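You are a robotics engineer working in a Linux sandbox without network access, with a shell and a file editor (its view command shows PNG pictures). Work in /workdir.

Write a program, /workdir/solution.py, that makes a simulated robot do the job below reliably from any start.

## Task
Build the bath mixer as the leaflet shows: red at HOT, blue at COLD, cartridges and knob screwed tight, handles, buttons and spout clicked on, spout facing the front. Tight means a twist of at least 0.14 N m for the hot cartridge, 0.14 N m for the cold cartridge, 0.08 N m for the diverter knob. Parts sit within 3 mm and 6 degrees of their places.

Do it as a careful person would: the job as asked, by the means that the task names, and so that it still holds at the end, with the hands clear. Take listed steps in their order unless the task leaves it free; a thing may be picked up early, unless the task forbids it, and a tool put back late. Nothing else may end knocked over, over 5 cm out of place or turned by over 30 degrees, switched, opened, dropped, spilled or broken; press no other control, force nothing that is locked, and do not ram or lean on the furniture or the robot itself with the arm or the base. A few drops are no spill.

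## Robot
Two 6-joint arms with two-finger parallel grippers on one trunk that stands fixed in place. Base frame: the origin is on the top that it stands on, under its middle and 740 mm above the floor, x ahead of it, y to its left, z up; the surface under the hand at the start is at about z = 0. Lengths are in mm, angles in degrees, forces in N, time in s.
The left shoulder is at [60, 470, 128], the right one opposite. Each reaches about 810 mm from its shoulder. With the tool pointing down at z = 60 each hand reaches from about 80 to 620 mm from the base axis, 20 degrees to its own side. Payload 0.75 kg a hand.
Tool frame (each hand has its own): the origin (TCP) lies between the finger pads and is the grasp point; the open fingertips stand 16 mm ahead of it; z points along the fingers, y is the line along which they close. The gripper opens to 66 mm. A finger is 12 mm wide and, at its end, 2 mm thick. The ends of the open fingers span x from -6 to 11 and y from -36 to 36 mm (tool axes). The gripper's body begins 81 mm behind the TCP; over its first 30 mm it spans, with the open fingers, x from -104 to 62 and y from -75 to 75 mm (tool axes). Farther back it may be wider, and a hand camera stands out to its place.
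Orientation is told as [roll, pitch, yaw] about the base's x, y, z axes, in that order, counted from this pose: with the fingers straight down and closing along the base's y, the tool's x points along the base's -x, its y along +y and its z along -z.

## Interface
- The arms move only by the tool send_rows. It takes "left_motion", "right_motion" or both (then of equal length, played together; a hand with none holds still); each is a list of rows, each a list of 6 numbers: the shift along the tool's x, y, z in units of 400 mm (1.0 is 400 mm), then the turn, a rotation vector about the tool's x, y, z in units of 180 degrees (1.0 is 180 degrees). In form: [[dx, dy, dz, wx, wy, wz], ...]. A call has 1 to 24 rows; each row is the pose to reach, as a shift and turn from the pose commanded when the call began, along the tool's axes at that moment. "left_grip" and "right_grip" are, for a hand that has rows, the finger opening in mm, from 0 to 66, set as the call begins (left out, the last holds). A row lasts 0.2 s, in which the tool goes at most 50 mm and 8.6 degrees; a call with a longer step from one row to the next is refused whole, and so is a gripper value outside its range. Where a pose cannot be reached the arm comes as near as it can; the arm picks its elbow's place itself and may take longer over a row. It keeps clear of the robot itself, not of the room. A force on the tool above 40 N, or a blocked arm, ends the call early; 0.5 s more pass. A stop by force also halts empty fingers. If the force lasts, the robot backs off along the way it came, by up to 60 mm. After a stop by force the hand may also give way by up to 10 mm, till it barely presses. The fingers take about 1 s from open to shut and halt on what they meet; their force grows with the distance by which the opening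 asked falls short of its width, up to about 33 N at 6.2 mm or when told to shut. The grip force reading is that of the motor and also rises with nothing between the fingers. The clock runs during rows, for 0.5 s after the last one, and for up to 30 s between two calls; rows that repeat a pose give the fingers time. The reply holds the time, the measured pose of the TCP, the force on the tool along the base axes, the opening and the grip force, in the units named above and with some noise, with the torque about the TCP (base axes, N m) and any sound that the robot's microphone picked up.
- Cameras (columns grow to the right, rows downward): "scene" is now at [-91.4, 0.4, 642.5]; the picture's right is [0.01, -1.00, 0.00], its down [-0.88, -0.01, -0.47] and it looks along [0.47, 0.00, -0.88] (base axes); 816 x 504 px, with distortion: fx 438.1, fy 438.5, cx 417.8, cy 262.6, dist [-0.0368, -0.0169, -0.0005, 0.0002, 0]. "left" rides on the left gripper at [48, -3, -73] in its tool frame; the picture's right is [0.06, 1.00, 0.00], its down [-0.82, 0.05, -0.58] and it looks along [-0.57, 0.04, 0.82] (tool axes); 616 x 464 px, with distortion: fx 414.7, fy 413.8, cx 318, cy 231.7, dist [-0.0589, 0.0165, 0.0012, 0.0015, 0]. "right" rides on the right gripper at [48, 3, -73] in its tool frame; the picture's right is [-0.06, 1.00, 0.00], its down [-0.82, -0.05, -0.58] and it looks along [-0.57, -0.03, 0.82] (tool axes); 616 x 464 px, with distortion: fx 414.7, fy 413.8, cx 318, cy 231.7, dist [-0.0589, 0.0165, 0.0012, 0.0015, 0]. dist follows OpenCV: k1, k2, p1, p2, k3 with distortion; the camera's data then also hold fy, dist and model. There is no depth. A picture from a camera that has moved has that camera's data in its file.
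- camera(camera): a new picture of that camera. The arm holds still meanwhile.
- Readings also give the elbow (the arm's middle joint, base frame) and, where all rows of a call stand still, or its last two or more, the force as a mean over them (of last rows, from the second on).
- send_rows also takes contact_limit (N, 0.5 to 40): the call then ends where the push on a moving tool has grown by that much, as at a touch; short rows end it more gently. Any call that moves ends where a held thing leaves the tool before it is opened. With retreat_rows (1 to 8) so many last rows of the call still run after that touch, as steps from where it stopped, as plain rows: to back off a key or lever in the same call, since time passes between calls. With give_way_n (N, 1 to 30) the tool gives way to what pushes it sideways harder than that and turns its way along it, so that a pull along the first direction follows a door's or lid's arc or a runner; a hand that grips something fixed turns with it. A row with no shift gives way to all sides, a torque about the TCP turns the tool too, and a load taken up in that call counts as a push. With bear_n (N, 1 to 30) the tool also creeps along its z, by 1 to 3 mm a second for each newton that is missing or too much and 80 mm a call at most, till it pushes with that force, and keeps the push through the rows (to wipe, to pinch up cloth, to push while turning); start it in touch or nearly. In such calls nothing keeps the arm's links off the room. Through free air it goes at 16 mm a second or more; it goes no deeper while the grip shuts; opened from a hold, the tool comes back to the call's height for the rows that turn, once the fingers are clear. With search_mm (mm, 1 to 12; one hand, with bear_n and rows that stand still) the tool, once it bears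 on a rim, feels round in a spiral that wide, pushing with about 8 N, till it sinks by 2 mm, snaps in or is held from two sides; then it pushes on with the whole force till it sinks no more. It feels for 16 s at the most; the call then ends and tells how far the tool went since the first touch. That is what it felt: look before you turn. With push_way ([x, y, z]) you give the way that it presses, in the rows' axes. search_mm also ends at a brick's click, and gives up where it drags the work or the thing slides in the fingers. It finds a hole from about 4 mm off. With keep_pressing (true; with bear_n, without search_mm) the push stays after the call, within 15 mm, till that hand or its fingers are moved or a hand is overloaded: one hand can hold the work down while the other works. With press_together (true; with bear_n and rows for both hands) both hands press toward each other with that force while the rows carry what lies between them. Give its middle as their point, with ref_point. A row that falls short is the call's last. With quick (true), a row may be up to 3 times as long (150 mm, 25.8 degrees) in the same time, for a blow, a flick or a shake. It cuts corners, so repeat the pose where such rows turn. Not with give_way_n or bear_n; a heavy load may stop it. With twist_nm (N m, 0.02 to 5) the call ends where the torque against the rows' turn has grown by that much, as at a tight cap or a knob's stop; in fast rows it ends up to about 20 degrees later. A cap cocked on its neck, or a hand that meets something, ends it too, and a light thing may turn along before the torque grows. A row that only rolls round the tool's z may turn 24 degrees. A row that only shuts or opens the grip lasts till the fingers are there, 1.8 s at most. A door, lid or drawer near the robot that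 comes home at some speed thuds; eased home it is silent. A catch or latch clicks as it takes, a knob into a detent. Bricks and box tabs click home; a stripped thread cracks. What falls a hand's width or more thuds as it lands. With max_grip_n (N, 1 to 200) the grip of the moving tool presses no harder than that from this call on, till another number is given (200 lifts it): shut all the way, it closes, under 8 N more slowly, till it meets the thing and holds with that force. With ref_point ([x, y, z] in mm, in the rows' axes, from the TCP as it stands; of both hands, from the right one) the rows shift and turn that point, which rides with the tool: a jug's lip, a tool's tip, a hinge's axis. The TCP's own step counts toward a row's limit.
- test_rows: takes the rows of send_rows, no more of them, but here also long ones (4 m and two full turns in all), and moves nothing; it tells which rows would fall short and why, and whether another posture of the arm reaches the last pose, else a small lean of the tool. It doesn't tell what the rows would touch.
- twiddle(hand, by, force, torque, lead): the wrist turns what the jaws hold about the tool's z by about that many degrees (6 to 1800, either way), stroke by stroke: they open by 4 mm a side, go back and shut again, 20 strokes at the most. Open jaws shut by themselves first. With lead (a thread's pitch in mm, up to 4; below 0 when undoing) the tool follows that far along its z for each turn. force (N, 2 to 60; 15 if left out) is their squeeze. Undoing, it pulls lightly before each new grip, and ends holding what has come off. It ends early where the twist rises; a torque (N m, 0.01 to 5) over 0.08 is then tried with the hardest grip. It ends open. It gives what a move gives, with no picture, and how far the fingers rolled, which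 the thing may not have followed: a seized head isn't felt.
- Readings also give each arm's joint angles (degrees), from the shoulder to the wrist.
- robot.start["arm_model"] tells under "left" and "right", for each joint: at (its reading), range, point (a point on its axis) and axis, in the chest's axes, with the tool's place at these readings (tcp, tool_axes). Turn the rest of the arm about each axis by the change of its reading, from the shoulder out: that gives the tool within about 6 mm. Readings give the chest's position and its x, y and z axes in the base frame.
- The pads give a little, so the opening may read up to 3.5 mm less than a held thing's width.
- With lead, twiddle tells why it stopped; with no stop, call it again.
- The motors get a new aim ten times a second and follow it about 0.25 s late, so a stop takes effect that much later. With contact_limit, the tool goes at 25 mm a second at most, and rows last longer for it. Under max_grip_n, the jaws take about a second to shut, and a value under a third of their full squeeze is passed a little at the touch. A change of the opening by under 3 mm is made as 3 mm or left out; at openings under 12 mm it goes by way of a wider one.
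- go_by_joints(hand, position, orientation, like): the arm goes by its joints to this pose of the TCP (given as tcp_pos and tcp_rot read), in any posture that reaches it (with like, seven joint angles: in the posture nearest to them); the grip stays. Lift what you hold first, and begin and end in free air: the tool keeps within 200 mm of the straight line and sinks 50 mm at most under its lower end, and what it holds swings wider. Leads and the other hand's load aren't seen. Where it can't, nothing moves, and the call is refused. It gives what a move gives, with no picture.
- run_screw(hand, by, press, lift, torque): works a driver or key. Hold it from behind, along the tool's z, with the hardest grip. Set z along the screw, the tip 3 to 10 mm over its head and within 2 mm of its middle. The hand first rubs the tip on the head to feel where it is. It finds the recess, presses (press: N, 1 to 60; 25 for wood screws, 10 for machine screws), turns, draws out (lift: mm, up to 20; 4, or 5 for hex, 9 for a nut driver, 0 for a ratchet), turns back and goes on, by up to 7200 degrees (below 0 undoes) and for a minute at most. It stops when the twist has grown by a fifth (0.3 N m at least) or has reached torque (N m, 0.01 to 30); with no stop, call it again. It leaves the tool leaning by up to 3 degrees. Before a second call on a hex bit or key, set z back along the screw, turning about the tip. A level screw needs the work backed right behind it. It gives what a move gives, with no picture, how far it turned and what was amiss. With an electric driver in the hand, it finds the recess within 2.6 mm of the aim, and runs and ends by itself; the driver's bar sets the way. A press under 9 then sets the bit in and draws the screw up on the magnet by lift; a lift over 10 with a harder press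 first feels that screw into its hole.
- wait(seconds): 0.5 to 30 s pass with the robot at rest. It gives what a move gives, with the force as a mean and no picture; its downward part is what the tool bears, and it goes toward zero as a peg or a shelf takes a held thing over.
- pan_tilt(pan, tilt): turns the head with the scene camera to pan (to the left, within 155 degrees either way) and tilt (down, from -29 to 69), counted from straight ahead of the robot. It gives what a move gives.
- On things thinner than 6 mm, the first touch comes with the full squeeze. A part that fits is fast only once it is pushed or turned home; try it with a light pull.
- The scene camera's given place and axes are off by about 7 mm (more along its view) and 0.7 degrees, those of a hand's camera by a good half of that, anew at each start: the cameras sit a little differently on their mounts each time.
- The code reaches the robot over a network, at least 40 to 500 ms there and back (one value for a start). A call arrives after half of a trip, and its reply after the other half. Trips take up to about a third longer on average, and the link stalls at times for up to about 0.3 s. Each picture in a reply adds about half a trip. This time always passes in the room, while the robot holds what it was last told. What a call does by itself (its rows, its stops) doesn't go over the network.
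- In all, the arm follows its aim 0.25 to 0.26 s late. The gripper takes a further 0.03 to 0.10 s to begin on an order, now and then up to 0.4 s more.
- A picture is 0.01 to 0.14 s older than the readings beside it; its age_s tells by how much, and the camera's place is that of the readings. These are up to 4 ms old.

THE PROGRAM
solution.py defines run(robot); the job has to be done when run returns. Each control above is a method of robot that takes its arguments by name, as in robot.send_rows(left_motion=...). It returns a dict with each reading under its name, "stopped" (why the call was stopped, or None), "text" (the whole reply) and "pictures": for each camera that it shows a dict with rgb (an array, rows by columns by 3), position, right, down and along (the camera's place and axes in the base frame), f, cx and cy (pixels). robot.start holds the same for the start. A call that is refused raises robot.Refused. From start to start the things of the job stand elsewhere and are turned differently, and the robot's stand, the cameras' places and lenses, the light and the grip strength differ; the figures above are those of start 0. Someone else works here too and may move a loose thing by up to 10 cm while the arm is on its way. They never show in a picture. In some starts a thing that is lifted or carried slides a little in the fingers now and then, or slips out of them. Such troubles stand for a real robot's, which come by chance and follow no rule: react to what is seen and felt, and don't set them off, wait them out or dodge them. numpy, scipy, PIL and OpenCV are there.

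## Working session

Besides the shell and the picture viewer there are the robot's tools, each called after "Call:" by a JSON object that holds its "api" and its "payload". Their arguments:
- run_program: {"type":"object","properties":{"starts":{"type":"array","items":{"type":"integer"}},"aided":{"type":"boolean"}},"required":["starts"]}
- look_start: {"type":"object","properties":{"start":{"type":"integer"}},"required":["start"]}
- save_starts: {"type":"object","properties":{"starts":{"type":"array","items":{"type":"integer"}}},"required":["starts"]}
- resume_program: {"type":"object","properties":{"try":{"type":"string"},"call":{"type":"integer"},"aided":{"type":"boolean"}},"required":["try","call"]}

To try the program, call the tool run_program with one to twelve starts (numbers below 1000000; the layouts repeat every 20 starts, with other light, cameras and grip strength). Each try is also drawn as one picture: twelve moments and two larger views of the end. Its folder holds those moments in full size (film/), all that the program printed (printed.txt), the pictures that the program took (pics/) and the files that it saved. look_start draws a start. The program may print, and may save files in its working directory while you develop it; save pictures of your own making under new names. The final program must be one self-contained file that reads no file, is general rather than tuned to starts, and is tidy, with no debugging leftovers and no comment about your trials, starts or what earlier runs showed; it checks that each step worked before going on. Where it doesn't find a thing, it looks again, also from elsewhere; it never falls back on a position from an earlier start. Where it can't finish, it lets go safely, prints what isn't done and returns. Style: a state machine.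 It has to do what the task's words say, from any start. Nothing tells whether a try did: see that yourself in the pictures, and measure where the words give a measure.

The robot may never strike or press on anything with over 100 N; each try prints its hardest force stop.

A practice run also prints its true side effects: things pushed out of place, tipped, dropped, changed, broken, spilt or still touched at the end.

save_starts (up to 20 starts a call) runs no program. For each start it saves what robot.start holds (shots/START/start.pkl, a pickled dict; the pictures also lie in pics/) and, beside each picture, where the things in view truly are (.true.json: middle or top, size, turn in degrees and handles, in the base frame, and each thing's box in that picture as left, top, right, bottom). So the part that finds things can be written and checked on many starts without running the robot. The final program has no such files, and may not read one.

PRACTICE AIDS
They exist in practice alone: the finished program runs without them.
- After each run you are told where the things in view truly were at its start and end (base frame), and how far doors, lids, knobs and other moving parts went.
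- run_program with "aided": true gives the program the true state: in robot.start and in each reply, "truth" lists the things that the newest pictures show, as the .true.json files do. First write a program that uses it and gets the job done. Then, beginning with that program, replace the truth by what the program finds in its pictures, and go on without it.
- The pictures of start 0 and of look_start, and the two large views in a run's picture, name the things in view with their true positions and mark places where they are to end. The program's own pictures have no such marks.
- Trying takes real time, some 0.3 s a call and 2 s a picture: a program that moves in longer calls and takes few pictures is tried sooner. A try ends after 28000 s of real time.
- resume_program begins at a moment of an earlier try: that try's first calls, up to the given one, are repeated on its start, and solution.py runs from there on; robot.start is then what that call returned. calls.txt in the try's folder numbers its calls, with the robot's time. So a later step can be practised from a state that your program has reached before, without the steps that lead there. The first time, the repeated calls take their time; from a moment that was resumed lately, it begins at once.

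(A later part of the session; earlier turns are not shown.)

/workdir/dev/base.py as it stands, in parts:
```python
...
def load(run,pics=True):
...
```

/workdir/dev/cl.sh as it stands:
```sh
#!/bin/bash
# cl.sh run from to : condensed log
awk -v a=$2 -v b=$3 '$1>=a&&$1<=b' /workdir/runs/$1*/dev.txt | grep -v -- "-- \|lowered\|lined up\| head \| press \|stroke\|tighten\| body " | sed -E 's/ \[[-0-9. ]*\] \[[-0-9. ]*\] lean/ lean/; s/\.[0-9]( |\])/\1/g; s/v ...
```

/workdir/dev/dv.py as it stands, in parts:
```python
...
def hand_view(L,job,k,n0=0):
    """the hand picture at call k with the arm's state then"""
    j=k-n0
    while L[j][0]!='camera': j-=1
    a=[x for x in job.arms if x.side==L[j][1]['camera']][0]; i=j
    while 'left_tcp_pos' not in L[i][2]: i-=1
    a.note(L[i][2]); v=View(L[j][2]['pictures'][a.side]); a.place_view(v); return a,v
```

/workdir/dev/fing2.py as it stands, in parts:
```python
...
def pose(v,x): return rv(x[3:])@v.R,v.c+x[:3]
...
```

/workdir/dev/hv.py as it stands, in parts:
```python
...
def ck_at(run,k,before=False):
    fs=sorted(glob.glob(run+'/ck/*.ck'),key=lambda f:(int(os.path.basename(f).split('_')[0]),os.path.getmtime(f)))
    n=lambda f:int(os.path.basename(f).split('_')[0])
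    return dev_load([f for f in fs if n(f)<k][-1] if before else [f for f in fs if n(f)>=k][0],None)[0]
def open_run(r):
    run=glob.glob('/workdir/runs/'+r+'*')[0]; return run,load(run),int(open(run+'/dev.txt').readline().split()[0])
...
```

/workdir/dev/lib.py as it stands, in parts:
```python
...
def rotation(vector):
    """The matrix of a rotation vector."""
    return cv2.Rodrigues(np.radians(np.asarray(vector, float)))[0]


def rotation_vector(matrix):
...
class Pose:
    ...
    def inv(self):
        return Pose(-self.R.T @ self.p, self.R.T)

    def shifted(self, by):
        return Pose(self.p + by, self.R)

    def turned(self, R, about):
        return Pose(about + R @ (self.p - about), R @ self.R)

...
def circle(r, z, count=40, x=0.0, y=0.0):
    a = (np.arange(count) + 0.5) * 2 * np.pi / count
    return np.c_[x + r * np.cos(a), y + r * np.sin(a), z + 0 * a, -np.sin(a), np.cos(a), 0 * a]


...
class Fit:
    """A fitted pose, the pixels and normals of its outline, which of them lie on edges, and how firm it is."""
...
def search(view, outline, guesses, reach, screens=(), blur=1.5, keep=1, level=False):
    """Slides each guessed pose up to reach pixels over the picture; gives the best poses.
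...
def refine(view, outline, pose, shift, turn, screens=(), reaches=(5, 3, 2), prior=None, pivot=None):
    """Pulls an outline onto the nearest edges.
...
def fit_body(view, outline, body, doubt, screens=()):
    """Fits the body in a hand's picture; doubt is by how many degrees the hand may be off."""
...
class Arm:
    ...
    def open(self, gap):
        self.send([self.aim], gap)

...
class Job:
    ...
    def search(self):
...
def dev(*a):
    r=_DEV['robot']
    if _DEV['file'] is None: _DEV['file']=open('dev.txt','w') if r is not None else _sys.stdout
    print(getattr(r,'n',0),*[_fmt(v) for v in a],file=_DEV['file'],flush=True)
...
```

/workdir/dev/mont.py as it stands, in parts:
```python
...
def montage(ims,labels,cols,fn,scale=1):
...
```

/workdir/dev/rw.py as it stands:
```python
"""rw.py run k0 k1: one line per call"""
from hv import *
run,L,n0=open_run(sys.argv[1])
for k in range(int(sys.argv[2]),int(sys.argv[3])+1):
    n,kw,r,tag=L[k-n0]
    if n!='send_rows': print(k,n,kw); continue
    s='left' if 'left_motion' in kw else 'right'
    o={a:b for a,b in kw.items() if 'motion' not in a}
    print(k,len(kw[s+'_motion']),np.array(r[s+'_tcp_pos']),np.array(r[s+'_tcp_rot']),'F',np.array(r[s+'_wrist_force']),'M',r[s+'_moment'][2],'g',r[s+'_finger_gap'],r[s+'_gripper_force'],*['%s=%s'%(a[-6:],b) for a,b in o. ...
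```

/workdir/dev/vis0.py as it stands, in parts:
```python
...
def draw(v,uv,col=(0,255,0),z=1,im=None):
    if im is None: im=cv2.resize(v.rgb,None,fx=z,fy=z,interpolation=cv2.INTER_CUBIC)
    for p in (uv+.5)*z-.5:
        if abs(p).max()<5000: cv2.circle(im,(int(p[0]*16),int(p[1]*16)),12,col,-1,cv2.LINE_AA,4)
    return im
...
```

```bash
cd /workdir/dev; cat > t51.py <<'E'
"""raw hand pictures, brightened"""
from hv import *
run,L,n0=open_run(sys.argv[1]); ks=[int(k) for k in sys.argv[2].split(',')]; z=float(sys.argv[3]); c=[int(v) for v in sys.argv[4].split(',')]; ims=[]
for k in ks:
    im=list(L[k-n0][2]['pictures'].values())[0]['rgb']; im=((im/255.)**.6*255).astype(np.uint8)[c[1]:c[3],c[0]:c[2]]
    ims.append(cv2.resize(im,None,fx=z,fy=z,interpolation=cv2.INTER_CUBIC))
montage(ims,ks,int(sys.argv[5]) if len(sys.argv)>5 else 3,'/workdir/pics/a.png',1)
E
python3 t51.py 044_start80 75,79,89,95,98,111,117,120,131 2.2 210,80,450,290; python3 rw.py 044_start80 83 92 | cut -c1-150;  grep -- "-- " ../runs/044_start76/dev.txt | awk '$1>100&&$1<560' | awk '{printf "%s %s, ",$1,$3}'
```

```text
83 2 [ 307.8 -197.   106.7] [  4.9 -12.5  61.2] F [ 7.   5.9 -1.3] M 0.03 g 18.2 32.6 
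84 5 [ 308.6 -196.3  101.6] [  4.8 -12.5  61.4] F [-0.5 -0.7  1. ] M -0.06 g 18.2 33.0 
85 3 [ 308.9 -196.3   99.3] [  4.8 -12.5  61.3] F [ 1.  -1.9 12.6] M 0.07 g 18.2 32.3 
86 2 [ 308.3 -196.4   98.4] [  4.7 -12.5  61.5] F [-1.1 -4.1 16.5] M 0.02 g 18.2 32.9 
87 3 [ 308.3 -196.7   98.1] [  4.6 -12.9  61.5] F [-2.2 -4.2 14.9] M -0.02 g 18.2 32.8 
88 2 [ 308.4 -197.3   97. ] [  4.6 -12.7  61.5] F [-0.9 -3.9 17. ] M 0.04 g 17.9 33.0 
89 camera {'camera': 'right'}
90 3 [ 306.7 -199.7   97.3] [  4.6 -13.9  62.2] F [-3.9 -2.5 11.2] M -0.03 g 17.9 33.3 bear_n=10 rch_mm=4 sh_way=[0.24406642655754862, 0.0003720438061
91 9 [ 306.6 -199.6   97.4] [  4.7 -13.9  62.1] F [-2.5 -3.  -2.1] M -0.06 g 17.9 33.1 _limit=0.5 stopped in row 2 (right hand): the force on the tool
92 3 [ 306.2 -198.8   97.1] [ 4.6 -9.9 61.5] F [-5.5 -5.9  4.5] M -0.03 g 17.9 33.1 
106 APPROACH, 112 APPROACH, 118 APPROACH, 124 APPROACH, 130 APPROACH, 136 APPROACH, 142 APPROACH, 148 APPROACH, 155 APPROACH, 161 APPROACH, 167 APPROACH, 173 APPROACH, 180 APPROACH, 186 APPROACH, 192 APPROACH, 198 APPROACH, 204 APPROACH, 210 APPROACH, 217 APPROACH, 223 APPROACH, 229 APPROACH, 235 APPROACH, 241 APPROACH, 247 APPROACH, 254 APPROACH, 260 APPROACH, 266 APPROACH, 272 APPROACH, 278 APPROACH, 285 APPROACH, 291 APPROACH, 297 APPROACH, 303 APPROACH, 309 APPROACH, 315 APPROACH, 321 APPROACH, 327 APPROACH, 333 APPROACH, 339 APPROACH, 345 APPROACH, 352 APPROACH, 358 APPROACH, 364 APPROACH, 370 APPROACH, 377 APPROACH, 383 APPROACH, 390 APPROACH, 396 APPROACH, 403 APPROACH, 409 APPROACH, 416 APPROACH, 422 APPROACH, 428 GRASP, 445 CARRY, 448 SET_DOWN, 463 CHOOSE, 463 APPROACH, 471 GRASP, 481 CARRY, 484 INSERT, 491 RELEASE, 494 CHECK, 495 CHOOSE, 495 APPROACH, 502 GRASP, 511 CARRY, 514 INSERT, 524 SCREW, 545 RELEASE, 548 CHECK, 558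 SCREW, 
```

View /workdir/pics/a.png

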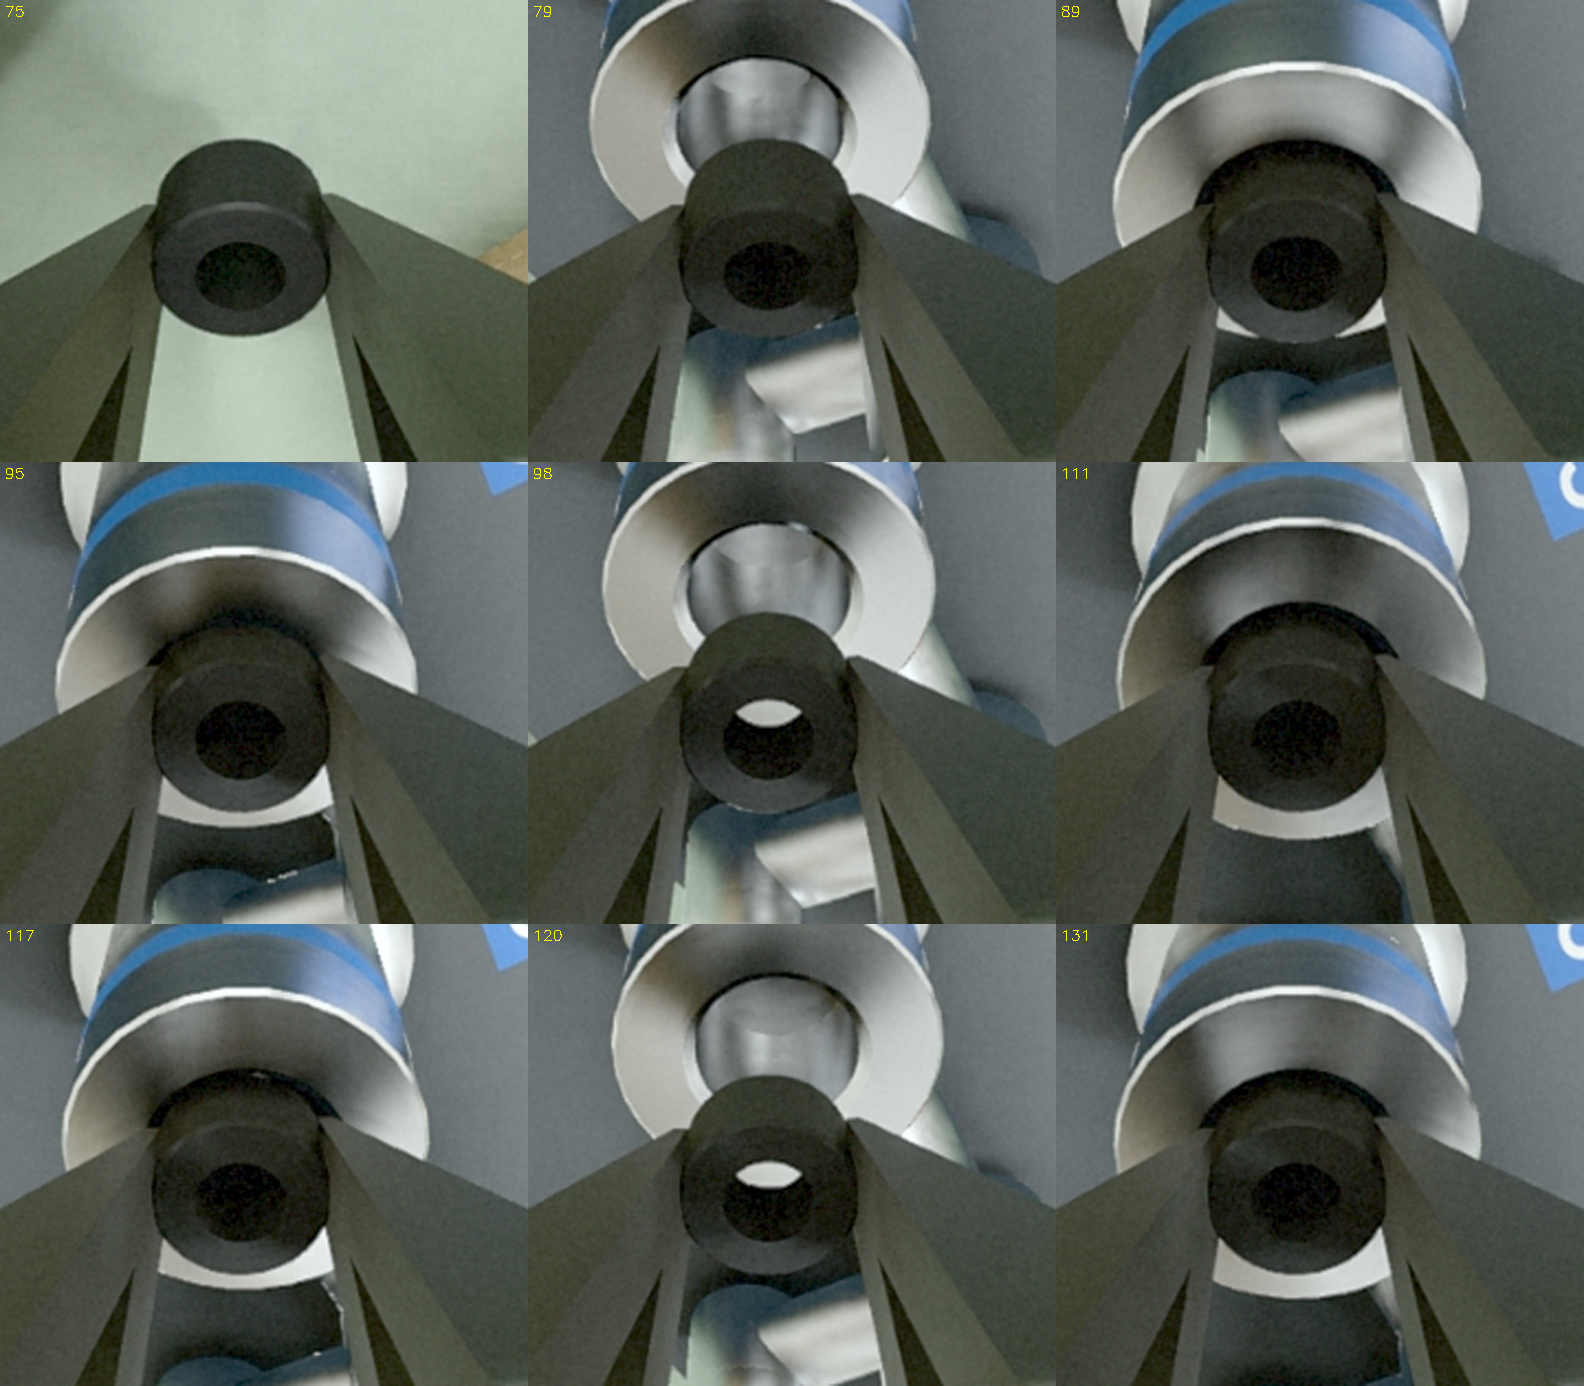

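```bash
cd /workdir/dev; awk '$1>=20&&$1<=50' ../runs/044_start76/dev.txt | grep "plan\|seen" | cut -c1-210;  awk '$1>=416&&$1<=470' ../runs/044_start76/dev.txt | grep "plan\|seen\|grasp" | cut -c1-210; echo; for r in ../runs/044_* ../runs/035_*; do awk '/-- INSERT/{n=$(NF-2)} / inserted /{gsub(/\]/,"",$5); print n,$5}' $r/dev.txt; done | sort -k1,1 -k2,2g | awk '{a[$1]=a[$1]" "$2}END{for(k in a)print k":"a[k]}'; echo; awk '$1>=500&&$1<=548' ../runs/044_start76/dev.txt | grep "held\|plan\|stroke\|PRINT" | cut -c1-150; for s in 81:220 82:255; do ./cl.sh 044_start${s%:*} $((${s#*:}-12)) $((${s#*:}+25)) 150 | grep -v lies; done
```

```text
22 plan left hot valve seat 14.1 [255.2 206.4 -0.1] [351.0 -14.1 72.5] [-52.0 8.0 123.0 -0.0 49.0 7.0] [-58.0 48.0 40.0 0.0 91.0 1.0] lean 2.00 tilt 0.04 0.00
26 seen [0.4 -0.2 -0.3] 0.02 0.96 0.36 0.00
26 plan left hot valve seat 14.1 [255.6 206.2 -0.4] [351.0 -14.1 72.5] [-52.0 8.0 123.0 -0.0 49.0 7.0] [-58.0 48.0 40.0 0.0 91.0 1.0] lean 2.00 tilt 0.00 0.00
28 seen [0.1 -0.5 -0.1] -0.00 0.94 0.75 0.00
416 seen [0.1 -3.0 -0.1] -0.14 0.94 0.51 0.00
416 plan right None 4.6 [485.7 -1.1 -0.9] [490.0 -140.0 0.0] [47.0 59.0 34.0 0.0 71.0 7.0] [36.0 35.0 78.0 5.0 50.0 -9.0] lean 15.0 tilt 0.00 0.00
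422 seen [0.0 3.0 -0.3] -0.00 0.96 0.57 0.00
422 plan left None 4.3 [485.8 1.9 -1.2] [250.0 -40.0 0.0] [-47.0 58.0 37.0 -0.0 72.0 0.0] [-71.0 36.0 78.0 8.0 54.0 -31.0] lean 15.0 tilt 0.00 0.00
428 seen [0.4 -2.8 -0.3] 0.00 0.96 0.52 0.00
428 plan left None 5.1 [486.2 -0.9 -1.5] [250.0 -40.0 0.0] [-47.0 59.0 35.0 -0.0 73.0 0.0] [-71.0 36.0 78.0 8.0 54.0 -31.0] lean 15.0 tilt 0.00 0.00
432 seen [-0.7 -0.3 0.5] -0.00 0.86 0.61 0.00
441 at grasp [3.2 1.1 3.3]
445 plan left None 1.83 [485.5 -1.2 -1.0] [250.0 -40.0 0.0] [-47.0 54.0 46.0 -0.0 63.0 0.0] [-74.0 38.0 75.0 18.0 60.0 -69.0] lean 18.2 tilt 0.00 0.00
463 plan right cold valve seat 11.1 [250.3 -40.5 0.0] [349.1 -194.4 72.5] [65.0 31.0 85.0 2.0 63.0 21.0] [43.0 14.0 98.0 2.0 67.0 -30.0] lean 0.00 tilt 0.00 0.00

shroud: -1.8 -1.5 -1.5 -1.4 -1.4 -1.4 -1.4 -1.4 -1.3 -1.3 -1.3 -1.2 -1.2 -1.2 -1.2 -1.1 -1.1 -1.1 -1.1 -1.1 -1.1 -1.0 -1.0 -1.0 -1.0 -0.9 -0.9 -0.9 -0.9 -0.9 -0.8 -0.7 -0.6 -0.6 -0.6 -0.5 -0.3 -0.3 -0.2 -0.2 -0.1 -0.1 -0.1 0.2 0.2 0.5 18.0
cartridge: -0.9 -0.8 -0.8 -0.7 -0.7 -0.6 -0.6 -0.6 -0.6 -0.5 -0.5 -0.4 -0.4 -0.4 -0.4 -0.4 -0.4 -0.4 -0.4 -0.4 -0.3 -0.3 -0.3 -0.2 -0.2 -0.2 -0.2 -0.2 -0.2 -0.1 -0.1 -0.1 -0.1 -0.1 -0.1 -0.1 -0.1 -0.1 -0.0 0.0 0.2 0.3 0.5 0.5 0.6 2.1
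seat: -1.9 -1.9 -1.8 -1.7 -1.4 -1.1 -0.9 -0.9 -0.7 -0.7 -0.6 -0.5 -0.5 -0.5 -0.2 -0.1 -0.1 -0.1 -0.0 0.0 0.0 0.1 0.2 0.2 0.2 0.2 0.3 0.3 0.3 0.3 0.3 0.3 0.3 0.4 0.4 0.4 0.5 0.5 0.7 0.9 1.1 1.2 1.2 1.2 1.3 1.7 2.4 2.4 3.0 3.6 3.7 3.9 4.3 4.3 4.6 4.7 4.8 4.9 5.1 5.3 5.6 6.4
spout: -3.0 -2.5 -1.1 -0.7 -0.6 -0.5 -0.5 -0.5 -0.4 -0.2 -0.1 -0.1 -0.0 0.2 0.2 0.2 0.5 0.6 0.6 0.7 2.1 20.7
knob: -0.6 -0.4 -0.4 -0.3 -0.2 -0.2 -0.1 -0.1 -0.1 -0.1 -0.1 -0.1 -0.0 0.0 0.1 0.2 0.2 0.2 0.4 0.4 0.4 0.5 0.6 6.1 6.1 6.4 6.5 6.6
handle: -0.7 -0.2 -0.2 0.1 0.1 0.2 0.2 0.2 0.3 0.3 0.3 0.3 0.4 0.4 0.4 0.5 0.5 0.6 0.6 0.6 0.6 0.6 0.6 0.6 0.6 0.7 0.7 0.7 0.8 0.9 0.9 1.0 1.4 1.5 1.6 1.6 1.8 2.0 2.0 2.2 2.2 2.4 2.4 2.5 2.6 2.6 14.4 14.7 14.8 15.0 15.3 17.3
button: -2.0 -1.8 -1.8 -1.3 -1.2 -1.1 -1.0 -1.0 -0.8 -0.8 -0.7 -0.7 -0.7 -0.6 -0.5 -0.5 -0.2 -0.2 -0.2 -0.2 -0.1 -0.1 -0.0 -0.0 0.2 0.2 0.2 0.3 0.3 0.3 0.4 0.4 0.4 0.4 0.9 1.0 1.0 1.0 1.4 1.4 1.7 1.7 1.8 2.2 2.3 2.4
collar: 0.1 0.1 0.2 0.2 0.3 0.3 0.4 0.5 0.5 0.5 0.5 0.5 0.6 0.6 0.6 0.6 0.8 0.8 0.9 0.9 0.9 1.2 1.6

502 plan left hot cartridge 5.9 [345.5 317.5 5.0] [350.3 -13.6 72.0] [-27.0 5.0 121.0 0.0 55.0 -5.0] [-58.0 50.0 33.0 0.0 98.0 -9.0] lean 0.00 tilt 0.
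511 held [0.0 0.0 0.4] [-0.1 0.2 0.1] 0.84 0.83 0.84 0.29 23.0
515 held [0.1 0.0 -0.3] [-0.0 -0.1 0.3] 0.80 0.80 0.80 0.29 23.0
524 held [0.2 0.0 -0.4] [-0.0 0.0 0.2] 0.80 0.80 0.80 0.29 23.0
528 stroke 1050.0 0.03 [0.8 0.4 0.4] 23.4 None
537 stroke 902.2 -0.01 [-0.8 0.4 -1.4] 23.4 None
545 PRINT hot cartridge: the part slipped out of the hand
208 seen [0 0 -2] 0.05 0.81 0.81 -0.09
208 plan left None 2.28 [404 285 3] [210 -40 0] lean 0.00 tilt 0.00 0.00
210 seen [-1 -0 0] -0.36 0.72 0.72 -0.09
213 at grasp [0 -0 0]
215 grip 23 33.3
220 PRINT cold cartridge: slipped out of the hand
224 table [372 -56 0] blo88(428,-328) blo73(405,266) col87(221,-200) shr80(216,87) but78(405,190) but78(405,235) shr74(530,231) kno74(105,-352) han68(
224 plan left None 1.70 [404 285 6] [210 -40 0] lean 0.00 tilt 0.04 0.00
228 seen [-0 0 -0] -6 0.74 0.74 -0.04
228 plan left None 1.78 [404 286 5] [210 -40 0] lean 0.00 tilt 0.00 0.00
230 seen [-0 0 -0] -0.21 0.77 0.77 -0.13
234 at grasp [0 0 0]
236 grip 23 32.8
238 held [0 -0 -0] [0 0 -0] 0.85 0.74 0.85 -0.24 23.0
242 held [-0 -0 -0] [0 -0 0] 0.86 0.83 0.86 -0.34 23.0
245 seen [0 -1 -1] 0.49 0.79 0.79 -0.25
245 plan right cold cartridge 1.06 [209 -40 -1] [350 -148 72] lean 0.00 tilt 0.00 0.00
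247 seen [0 -0 0] -0.58 0.77 0.77 -0.27
249 at grasp [-0 0 -0]
251 grip 23 33.1
253 held [-0 -0 -0] [0 0 0] 0.85 0.67 0.85 -0.35 23.0
254 reply t 412 [-0 -5 -3] 0.00 stopped in row 5 (right hand): the held thing left the tool; the commanded pose is now the measured one
255 PRINT cold cartridge: slipped out of the hand
259 table [363 -58 0] blo77(412,215) blo64(348,-326) col87(221,-295) but78(416,185) kno76(139,-329) but74(424,141) shr71(510,186) han68(139,201) spo59
261 plan right None 4 [240 -77 14] [210 -100 0] lean 55 tilt 94 0.00
265 seen [-2 -1 0] 0.63 0.68 0.68 -0.71
267 plan right None 4 [237 -79 14] [210 -100 0] lean 55 tilt 95 0.00
270 seen [1 0 0] -0.27 0.85 0.85 -0.55
272 at grasp [0 0 -0]
274 grip 26 33.0
276 held [-0 0 -0] [-0 -0 -0] 0.87 0.86 0.85 -0.46 26.3
```

```bash
cd /workdir/dev; python3 rw.py 044_start76 524 546 | cut -c1-130; echo; python3 rw.py 044_start76 433 444 | cut -c1-110; echo; ./cl.sh 044_start87 20 140 170 | grep -v "lies\|table\|seen" | head -50
```

```text
524 camera {'camera': 'left'}
525 3 [358.6  -5.6 108.3] [  0.3   0.7 -49.2] F [ 18.2 -28.2   2.8] M -0.02 g 23.0 32.8 
526 1 [358.5  -5.6 108.3] [  0.3   0.5 -49.2] F [ 17.6 -28.2   2.8] M -0.03 g 23.0 17.7 grip_n=15 t_grip=0.0 
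527 3 [358.5  -5.6 108.3] [  0.4   0.5 -49.2] F [ 17.6 -27.2   2. ] M -0.04 g 23.0 18.1 
528 7 [360.5  -6.4 109.2] [  0.    0.3 163.2] F [ 18.8 -29.5   2.1] M 0.03 g 23.4 16.6 ist_nm=0.12 
529 1 [360.8  -7.2 107.3] [  0.    0.3 163.1] F [  9.4 -15.3   3.2] M 0.02 g 37.4 0.1 t_grip=37.0 
530 14 [355.7  -5.  110.7] [  0.   -0.6 101.9] F [-2.5  5.9 -5.7] M 0.02 g 37.4 0.1 
531 2 [358.2  -8.  110.5] [ -0.1  -0.5 103.3] F [-12.4  20.7  -5.1] M 0.01 g 37.4 0.3 
532 2 [361.2  -6.9 108.8] [  0.3  -1.1 103.3] F [-8.1 11.9 -2.1] M 0.04 g 37.4 0.1 
533 2 [361.1  -6.2 109.8] [  0.4  -1.2 103.1] F [ 0.8  0.  -2.3] M -0.01 g 37.4 0.0 
534 2 [359.  -7. 108.] [  0.4  -1.4 102.9] F [ 10.7 -15.4   3.2] M 0.0 g 37.4 0.1 
535 1 [359.   -6.6 103.1] [  0.3  -1.5 103. ] F [0.2 0.2 0.3] M 0.01 g 25.9 12.6 grip_n=15 t_grip=0.0 
536 3 [359.   -6.6 103.1] [  0.3  -1.5 103. ] F [ 1.6 -0.2 -0.8] M 0.0 g 25.9 12.7 
537 14 [358.9  -6.4 105.8] [ -1.2  -1.  162.8] F [ 0.8 -1.3 -7.8] M -0.01 g 23.4 15.6 ist_nm=0.12 
538 1 [359.1  -7.  103.1] [ -1.3  -1.1 162.7] F [ 11.1 -16.6   3.1] M 0.01 g 37.4 0.0 t_grip=37.0 
539 14 [358.5  -6.2 107.3] [  0.3  -1.7 102.1] F [-0.4 -0.2 -2.1] M 0.01 g 37.4 0.0 
540 2 [359.9  -7.7 102.9] [  0.4  -1.1 103.1] F [ 16.2 -26.3   4.1] M 0.03 g 37.4 0.2 
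541 2 [360.8  -6.8 107.9] [  0.1  -1.  103.2] F [ 1.8 -1.9 -5.7] M -0.02 g 37.4 0.1 
542 1 [359.3  -8.  111. ] [  0.   -0.6 102.7] F [ 2.  -2.6 -0.4] M 0.02 g 23.4 12.8 grip_n=15 t_grip=0.0 
543 3 [359.3  -8.  111. ] [  0.   -0.6 102.7] F [ 2.  -3.1 -0.2] M 0.0 g 23.4 12.4 
544 14 [361.3  -6.5 116.1] [ -0.5   0.  173.9] F [-9.4 16.  -0.9] M 0.06 g 7.0 26.3 ist_nm=0.12 stopped in row 14 (left hand): the
545 3 [361.3  -6.5 116.1] [ -0.4  -0.1 173.9] F [  7.3 -11.4   4. ] M 0.04 g 7.0 26.1 
546 2 [361.3  -6.6 116.1] [ -0.6  -0.2 173.9] F [  8.6 -13.7   2.6] M -0.03 g 7.0 26.0 

433 2 [490.2  12.9  35.8] [  0.  -13.3 -46.8] F [ 21.5 -22.7  -1. ] M 0.03 g 39.0 0.1 
434 2 [491.5  11.   40.3] [ -0.1 -13.9 -46.8] F [ 7.5 -7.5 -3.7] M 0.0 g 39.0 0.0 
435 3 [494.2   7.1  26.7] [ -0.2 -14.5 -46.8] F [-7.8  8.9  3. ] M -0.02 g 39.0 0.0 
436 2 [492.2   7.1  19.3] [  0.1 -13.6 -46.8] F [-11.8  12.9  -0.3] M 0.01 g 39.0 0.2 
437 2 [493.2   5.9  21.8] [  0.1 -13.6 -46.8] F [-17.2  18.9  -1. ] M 0.03 g 39.0 0.0 
438 2 [492.3   6.7  17.3] [ -0.1 -13.6 -47.4] F [ 12.2 -15.3  -2.3] M 0.01 g 39.0 0.0 
439 2 [493.7   8.3  20.4] [ -0.2 -13.5 -46.7] F [  9.3 -10.8  -3.6] M 0.04 g 39.0 0.0 
440 2 [497.    5.5  25.4] [ -0.1 -14.8 -46.6] F [ 3.8 -4.1 -4.4] M 0.01 g 39.0 0.1 
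441 2 [493.2   9.3  17.3] [  0.  -13.6 -46.1] F [ 1.7 -0.9  2.5] M 0.09 g 39.0 0.1 
442 1 [487.6   4.6  17.1] [ -0.2 -13.6 -46.7] F [ 12.4 -13.2   4.8] M 0.04 g 17.9 33.0 grip_n=200 t_grip=0.0 
443 3 [487.6   4.6  17.1] [ -0.2 -13.6 -46.7] F [ 11.6 -14.5   4.4] M 0.03 g 17.9 33.2 
444 3 [487.7   3.9  34.7] [ -0.2 -13.9 -47.1] F [ 5.4 -4.9 -5.2] M -0.02 g 17.9 33.0 

26 plan left hot seat 20 [562 123 -0] [365 -10 72] lean 8 tilt 0.02 0.00
30 plan left hot seat 19 [559 123 -1] [365 -10 72] lean 8 tilt 0.00 0.00
41 at grasp [0 0 2]
43 grip 18 29.1
45 held [0 -0 0] [0 3 -0] 0.82 0.50 0.82 0.00 18.5
49 held [0 -0 -0] [-0 -0 0] 0.80 0.82 0.80 0.00 18.5
56 held [-2 -0 2] [0 -3 -0] 0.65 0.65 0.65 0.00 18.5
56 inserted [0 -1 3] 
58 reply t 195 [-2 2 1] 17 stopped in row 2 (left hand): the force on the tool changed by as much as was asked; the commanded pose now li
63 held [2 -0 -1] [-0 -5 0] 0.62 0.00 0.59 0.00 17.8
63 inserted [0 -1 5] 
65 PRINT hot seat: stopped 5 mm short
66 held [-0 0 0] [-0 -4 0] 0.78 0.80 0.76 0.00 17.8
69 held [-0 -0 -0] [0 -4 0] 0.63 0.59 0.63 0.00 17.8
76 held [0 0 -1] [-0 -4 0] 0.76 0.70 0.76 0.00 17.8
76 inserted [0 -0 4] 
78 reply t 238 [-3 5 -1] 17 stopped in row 2 (left hand): the force on the tool changed by as much as was asked; the commanded pose now li
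82 held [0 -0 -1] [-0 -3 0] 0.65 0.59 0.65 0.00 17.8
82 inserted [6 -4 5] 
84 PRINT hot seat: stopped 5 mm short
85 held [0 -0 0] [-0 1 0] 0.73 0.65 0.73 0.00 17.8
87 held [0 -0 -0] [-0 1 0] 0.62 0.57 0.62 0.00 17.8
92 held [0 0 -1] [-0 -3 0] 0.76 0.60 0.76 0.00 17.8
92 inserted [-0 0 6] 
94 reply t 276 [-0 0 -0] 17 stopped in row 3 (left hand): the force on the tool changed by as much as was asked; the commanded pose now li
98 held [-0 0 1] [0 3 -0] 0.85 0.54 0.85 0.00 17.8
98 inserted [-0 -1 4] 
100 plan left None 0.60 [559 123 -1] [250 40 0] lean 5 tilt 0.00 0.00
100 PRINT hot seat: does not go in, and is set down for a fresh look
104 held [-0 -0 0] [0 -0 -0] 0.85 0.85 0.12 0.00 17.8
115 plan right hot seat 12 [251 38 -0] [365 -10 72] lean 0.00 tilt 0.00 0.00
123 plan right hot seat 12 [253 39 -1] [365 -10 72] lean 0.00 tilt 0.00 0.00
130 at grasp [-1 -0 -0]
132 grip 18 29.3
134 held [0 0 0] [0 0 -0] 0.68 0.66 0.68 0.00 18.3
138 held [0 0 0] [-0 3 0] 0.66 0.60 0.66 0.00 18.0
```

```bash
cd /workdir/dev; cat > t52.py <<'E'
from hv import *
run,L,n0=open_run('044_start84'); job=ck_at(run,9,True); a,v=hand_view(L,job,9,n0)
f=fit_body(v,job.table.assembly_outline,job.table.body,5); print(f.support)
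im=draw(v,np.zeros((0,6)),z=2)
for p,h in zip(f.pixels,f.hits): cv2.circle(im,tuple(((p+.5)*2).astype(int)),1,(0,255,0) if h else (255,0,0),-1)
montage([im],[9],1,'/workdir/pics/a.png',1)
E
python3 t52.py; grep -h " calibrate " ../runs/044_*/dev.txt ../runs/035_*/dev.txt | awk '{print $(NF-1)}' | sort | paste -sd' '; grep " body " ../runs/044_start84/dev.txt | grep -v PRINT | awk '{print $(NF-1)}' | sort | paste -sd' '
```

```text
0.4035433070866142
0.40 0.40 0.41 0.42 0.42 0.44 0.44 0.44 0.44 0.51 0.57 0.66 0.71 0.72 0.73 0.74 0.77 0.77 0.77 0.77 0.77 0.77 0.77 0.77 0.77 0.77 0.77 0.77 0.78 0.78 0.78 0.78 0.78 0.78 0.79 0.79 0.79 0.79 0.80 0.80 0.80 0.80 0.80 0.80 0.80 0.80 0.80 0.80 0.80 0.81 0.81 0.81 0.81 0.81 0.81 0.81 0.81 0.81 0.82 0.82 0.82 0.82 0.82 0.82 0.82 0.82 0.82 0.83 0.83 0.83 0.83 0.83 0.83 0.83 0.83 0.83 0.83 0.84 0.84 0.84 0.84 0.84 0.84 0.85 0.85 0.85 0.85 0.85 0.85 0.85 0.85 0.85 0.85 0.85 0.86 0.86 0.86 0.86 0.86 0.87 0.88 0.88 0.88 0.88 0.89
0.58 0.58 0.60 0.60 0.62 0.62 0.63 0.64 0.66 0.68 0.68 0.69 0.69 0.71 0.71 0.71 0.72 0.74 0.74 0.75 0.75 0.75 0.77 0.79 0.79 0.80 0.81 0.81 0.81 0.82 0.83 0.83 0.83 0.83 0.85 0.85 0.85 0.87 0.88 0.89
```

View /workdir/pics/a.png

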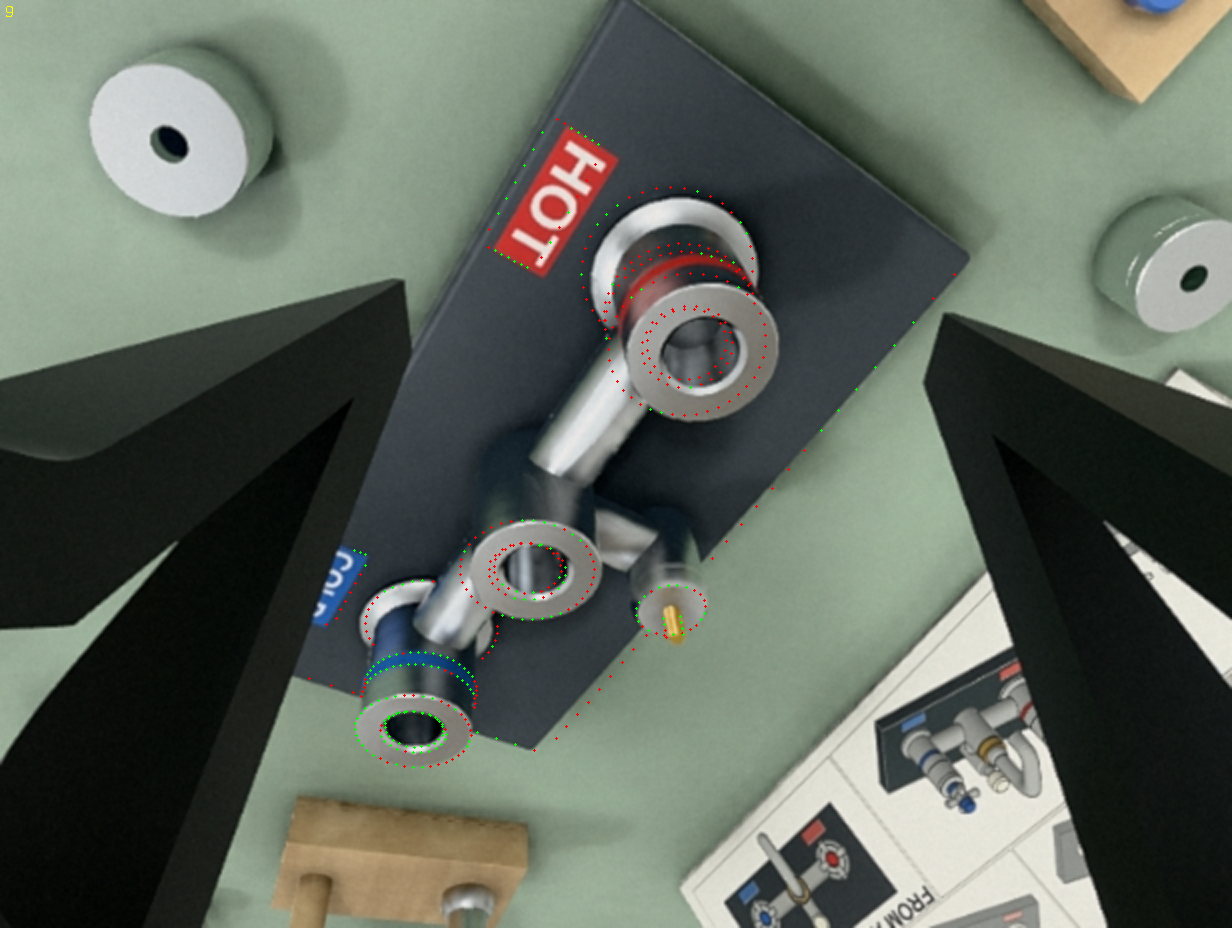

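```bash
cd /workdir/dev; export OMP_NUM_THREADS=1; cat > t52.py <<'E'
from hv import *
import multiprocessing as mp
def fb(view, outline, body, doubt, keep, reaches, screens=()):
    along = view.pose.R[:, 2]
    spread = np.linspace(-doubt, doubt, 2 * int(doubt / 2) + 1) if doubt >= 2 else [0]
    guesses = [body.turned(rotation(spin * along), view.eye).shifted(3 * depth * along) for spin in spread for depth in spread]
    fits = [refine(view, outline, guess, 3 * doubt, doubt, screens, reaches, body, view.eye) for guess in search(view, outline, guesses, 10 + 14 * doubt, screens, 2.0, keep)]
    best = max(fits, key=lambda fit: fit.support, default=Fit(body))
    return refine(view, outline, best.pose, 10 * doubt, 3 * doubt, screens, (2,), body),[f.support for f in fits]
def one(run):
    L=load(run); out=[]
    ks=[int(l.split()[0]) for l in open(run+'/dev.txt') if ' calibrate [' in l]
    for k in (ks[0],ks[-2]):
        job=ck_at(run,k,True); a,v=hand_view(L,job,k,0); s=run[-7:]+' %d'%k
        for d,keep,re in ((5,2,(7,5,3,2)),(7,5,(12,8,5,3,2))):
            t=time.time(); f,al=fb(v,job.table.assembly_outline,job.table.body,d,keep,re); s+=' | %.2f %s %.1fs'%(f.support,np.round(al,2),time.time()-t)
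        e=(v.pose.inv()@f.pose)@(v.pose.inv()@job.table.body).inv()
        out.append(s+' %s %s'%(e.p.round(),rotation_vector(e.R).round(1)))
    return out
for o in mp.Pool(2).map(one,sorted(glob.glob('/workdir/runs/044_*'))): print('\n'.join(o))
E
python3 t52.py
```

```text
start75 9 | 0.73 [0.73 0.74] 0.2s | 0.73 [0.74 0.74 0.74 0.72 0.5 ] 0.5s [ 2.  2. -1.] [ 1.   2.9 -2.6]
start75 16 | 0.85 [0.85 0.85] 0.2s | 0.85 [0.85 0.84 0.84 0.85 0.84] 0.5s [-2. -2.  2.] [ 0.7  0.3 -1.2]
start76 9 | 0.83 [0.83 0.83] 0.3s | 0.83 [0.83 0.83 0.83 0.83 0.83] 0.5s [10.  1. -2.] [ 1.1  0.9 -0.9]
start76 16 | 0.88 [0.87 0.87] 0.2s | 0.87 [0.87 0.87 0.87 0.87 0.87] 0.5s [-2.  6.  3.] [-1.   0.7  2.3]
start77 9 | 0.83 [0.82 0.83] 0.2s | 0.82 [0.83 0.82 0.82 0.83 0.82] 0.5s [-6.  8.  2.] [ 0.  -1.1 -1.6]
start77 16 | 0.81 [0.77 0.73] 0.2s | 0.81 [0.81 0.81 0.82 0.81 0.44] 0.5s [-8. -9. -6.] [-1.4  4.2  0.9]
start78 8 | 0.78 [0.48 0.78] 0.2s | 0.78 [0.78 0.78 0.78 0.64 0.77] 0.5s [-17.  -6.  -6.] [-0.1  1.9 -5.9]
start78 15 | 0.86 [0.83 0.66] 0.2s | 0.86 [0.86 0.86 0.85 0.86 0.86] 0.5s [15. -9. -4.] [-0.4 -0.6  0.2]
start79 9 | 0.82 [0.82 0.82] 0.3s | 0.82 [0.82 0.82 0.82 0.82 0.82] 0.5s [-6. -5. -6.] [-0.8 -0.4 -1.9]
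start79 16 | 0.77 [0.77 0.75] 0.2s | 0.77 [0.77 0.77 0.77 0.78 0.77] 0.6s [15. -4. -1.] [-2.2 -0.5  1.8]
start80 9 | 0.88 [0.87 0.88] 0.2s | 0.88 [0.87 0.88 0.88 0.88 0.87] 0.5s [-1. 15. 11.] [-0.2  2.2  3.2]
start80 16 | 0.83 [0.83 0.64] 0.2s | 0.83 [0.83 0.83 0.83 0.83 0.51] 0.5s [-22.  -7. -10.] [3.1 1.9 3.8]
start81 9 | 0.77 [0.78 0.77] 0.3s | 0.77 [0.78 0.77 0.77 0.78 0.78] 0.6s [ 2. -4. -5.] [ 0.7  1.9 -0.2]
start81 16 | 0.86 [0.84 0.69] 0.3s | 0.85 [0.86 0.85 0.86 0.86 0.85] 0.6s [9. 4. 3.] [-0.2 -2.8 -0.5]
start82 7 | 0.85 [0.86 0.86] 0.3s | 0.85 [0.86 0.85 0.85 0.86 0.86] 0.5s [ 7. -3.  0.] [-1.6 -0.9  1. ]
start82 14 | 0.85 [0.85 0.85] 0.2s | 0.85 [0.85 0.85 0.85 0.85 0.81] 0.5s [0. 8. 7.] [ 0.1 -0.8  2.7]
start83 8 | 0.83 [0.84 0.84] 0.2s | 0.84 [0.84 0.84 0.84 0.83 0.84] 0.5s [5. 5. 4.] [ 1.6 -0.6  2.1]
start83 15 | 0.87 [0.87 0.87] 0.2s | 0.87 [0.87 0.87 0.87 0.87 0.87] 0.5s [-12.  -2.  -3.] [ 2.4 -0.4 -1.1]
start84 9 | 0.40 [0.36 0.4 ] 0.2s | 0.85 [0.84 0.84 0.55 0.85 0.84] 0.5s [ 6. -4. -6.] [ 0.1 -5.2 -4. ]
start84 79 | 0.82 [0.82 0.82] 0.2s | 0.82 [0.82 0.82 0.82 0.82 0.82] 0.5s [ 5.  0. -1.] [ 1.1 -3.8  2.5]
start85 7 | 0.84 [0.82 0.83] 0.3s | 0.83 [0.83 0.83 0.84 0.84 0.83] 0.5s [3. 7. 3.] [-0.5 -2.3 -1.4]
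start85 14 | 0.80 [0.8  0.81] 0.2s | 0.80 [0.81 0.81 0.8  0.8  0.57] 0.5s [-14.   0.  -5.] [ 1.4 -1.3  1.1]
start87 9 | 0.77 [0.77 0.77] 0.3s | 0.77 [0.77 0.77 0.77 0.77 0.77] 0.5s [-7. -4. -5.] [-0.1  0.1 -3.3]
start87 16 | 0.86 [0.86 0.86] 0.2s | 0.86 [0.86 0.86 0.87 0.86 0.48] 0.5s [ 4. -4. -3.] [ 0.6  0.7 -1.2]
```

```bash
cd /workdir/dev; grep -h "at grasp" ../runs/044_*/dev.txt | tr -d '[]' | awk '{d=sqrt($4*$4+$5*$5); printf "%.1f/%.1f\n", d,$6}' | sort -g | tail -15 | paste -sd' '; grep -h " stroke " ../runs/044_*/dev.txt | tr -d '[]' | awk '{print $7}' | sort -g | awk '{a[NR]=$1}END{print NR,a[1],a[2],a[3],a[int(NR*.05)],a[int(NR/2)],a[int(NR*.95)],a[NR-2],a[NR-1],a[NR]}'
```

```text
0.9/0.0 0.9/0.3 0.9/0.6 0.9/0.7 1.1/-0.9 1.1/2.4 1.2/-0.4 1.2/-0.5 1.2/-0.7 1.3/-2.6 1.8/2.2 2.1/2.3 2.8/4.4 3.2/-1.2 3.4/3.3
194 -4.4 -3.8 -3.6 -2.5 0.1 3.5 7.0 8.4 9.2
```

```bash
cd /workdir/dev; python3 t51.py 044_start87 49,56,63,76,92,98 2.2 210,80,450,290; awk '$1>=49&&$1<=99' ../runs/044_start87/dev.txt | grep "lowered\|lined\|inserted\|body" | cut -c1-60 | paste - - - 
```

```text
49 body [-0.1 -0.0 -1.0] 0.02 0.76 186	51 lined up [0.3 0.5 6.4]	52 lowered [-1.3 1.1 5.1] 0.00 -1.00
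53 lowered [0.3 -1.3 3.9] 0.00 8.5	54 lowered [0.3 -1.4 3.8] 4.5 11.2	55 lowered [0.3 -1.4 3.8] 9.0 15.7
56 body [-0.0 0.0 -1.0] -0.02 0.75 178	56 inserted [0.3 -1.4 3.9] 	59 lowered [-0.2 -0.4 6.4] 0.00 -1.10
60 lowered [-0.8 0.1 3.7] 4.5 -2.70	61 lowered [-0.8 0.1 3.7] 4.5 -1.50	62 lowered [-0.5 -0.7 3.7] 9.0 2.70
63 body [-0.2 -0.1 -0.9] 0.02 0.76 169	63 inserted [0.3 -1.4 5.3] 	66 body [0.4 0.1 -1.0] -0.06 0.77 180
69 body [0.0 -0.3 -1.0] 0.02 0.80 185	71 lined up [-0.2 -0.1 3.0]	72 lowered [-0.2 1.1 4.9] 0.00 -2.10
73 lowered [0.1 0.7 4.9] 0.00 5.9	74 lowered [0.5 -0.0 4.8] 4.5 13.8	75 lowered [0.4 -0.0 4.8] 9.0 9.8
76 body [-0.2 0.1 -1.1] -0.03 0.79 182	76 inserted [0.6 -0.1 4.9] 	79 lowered [0.1 0.2 5.3] 0.00 -2.70
80 lowered [0.1 0.1 5.2] 4.5 1.00	81 lowered [0.1 -0.0 5.2] 9.0 6.1	82 body [0.1 -0.1 -1.0] -0.03 0.82 175
82 inserted [6.1 -4.0 5.1] 	85 body [0.3 0.0 -1.1] 0.01 0.85 167	87 body [-0.1 0.3 -1.0] -0.04 0.79 184
87 lined up [-0.0 0.4 6.9]	88 lowered [-0.4 -0.1 4.4] 0.00 5.9	89 lowered [0.4 -1.2 4.3] 0.00 14.3
90 lowered [0.4 -1.2 4.3] 4.5 14.8	91 lowered [0.4 -1.2 4.3] 9.0 11.0	92 body [-0.2 -0.2 -1.0] 0.09 0.80 178
92 inserted [-0.5 0.5 6.4] 	95 lowered [-1.4 -0.3 7.1] 0.00 -3.6	96 lowered [-0.6 -0.7 6.5] 4.5 3.8
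97 lowered [-0.4 -1.0 6.4] 9.0 4.3	98 body [0.4 0.2 -1.3] -0.08 0.83 185	98 inserted [-0.8 -1.0 4.8] 
```

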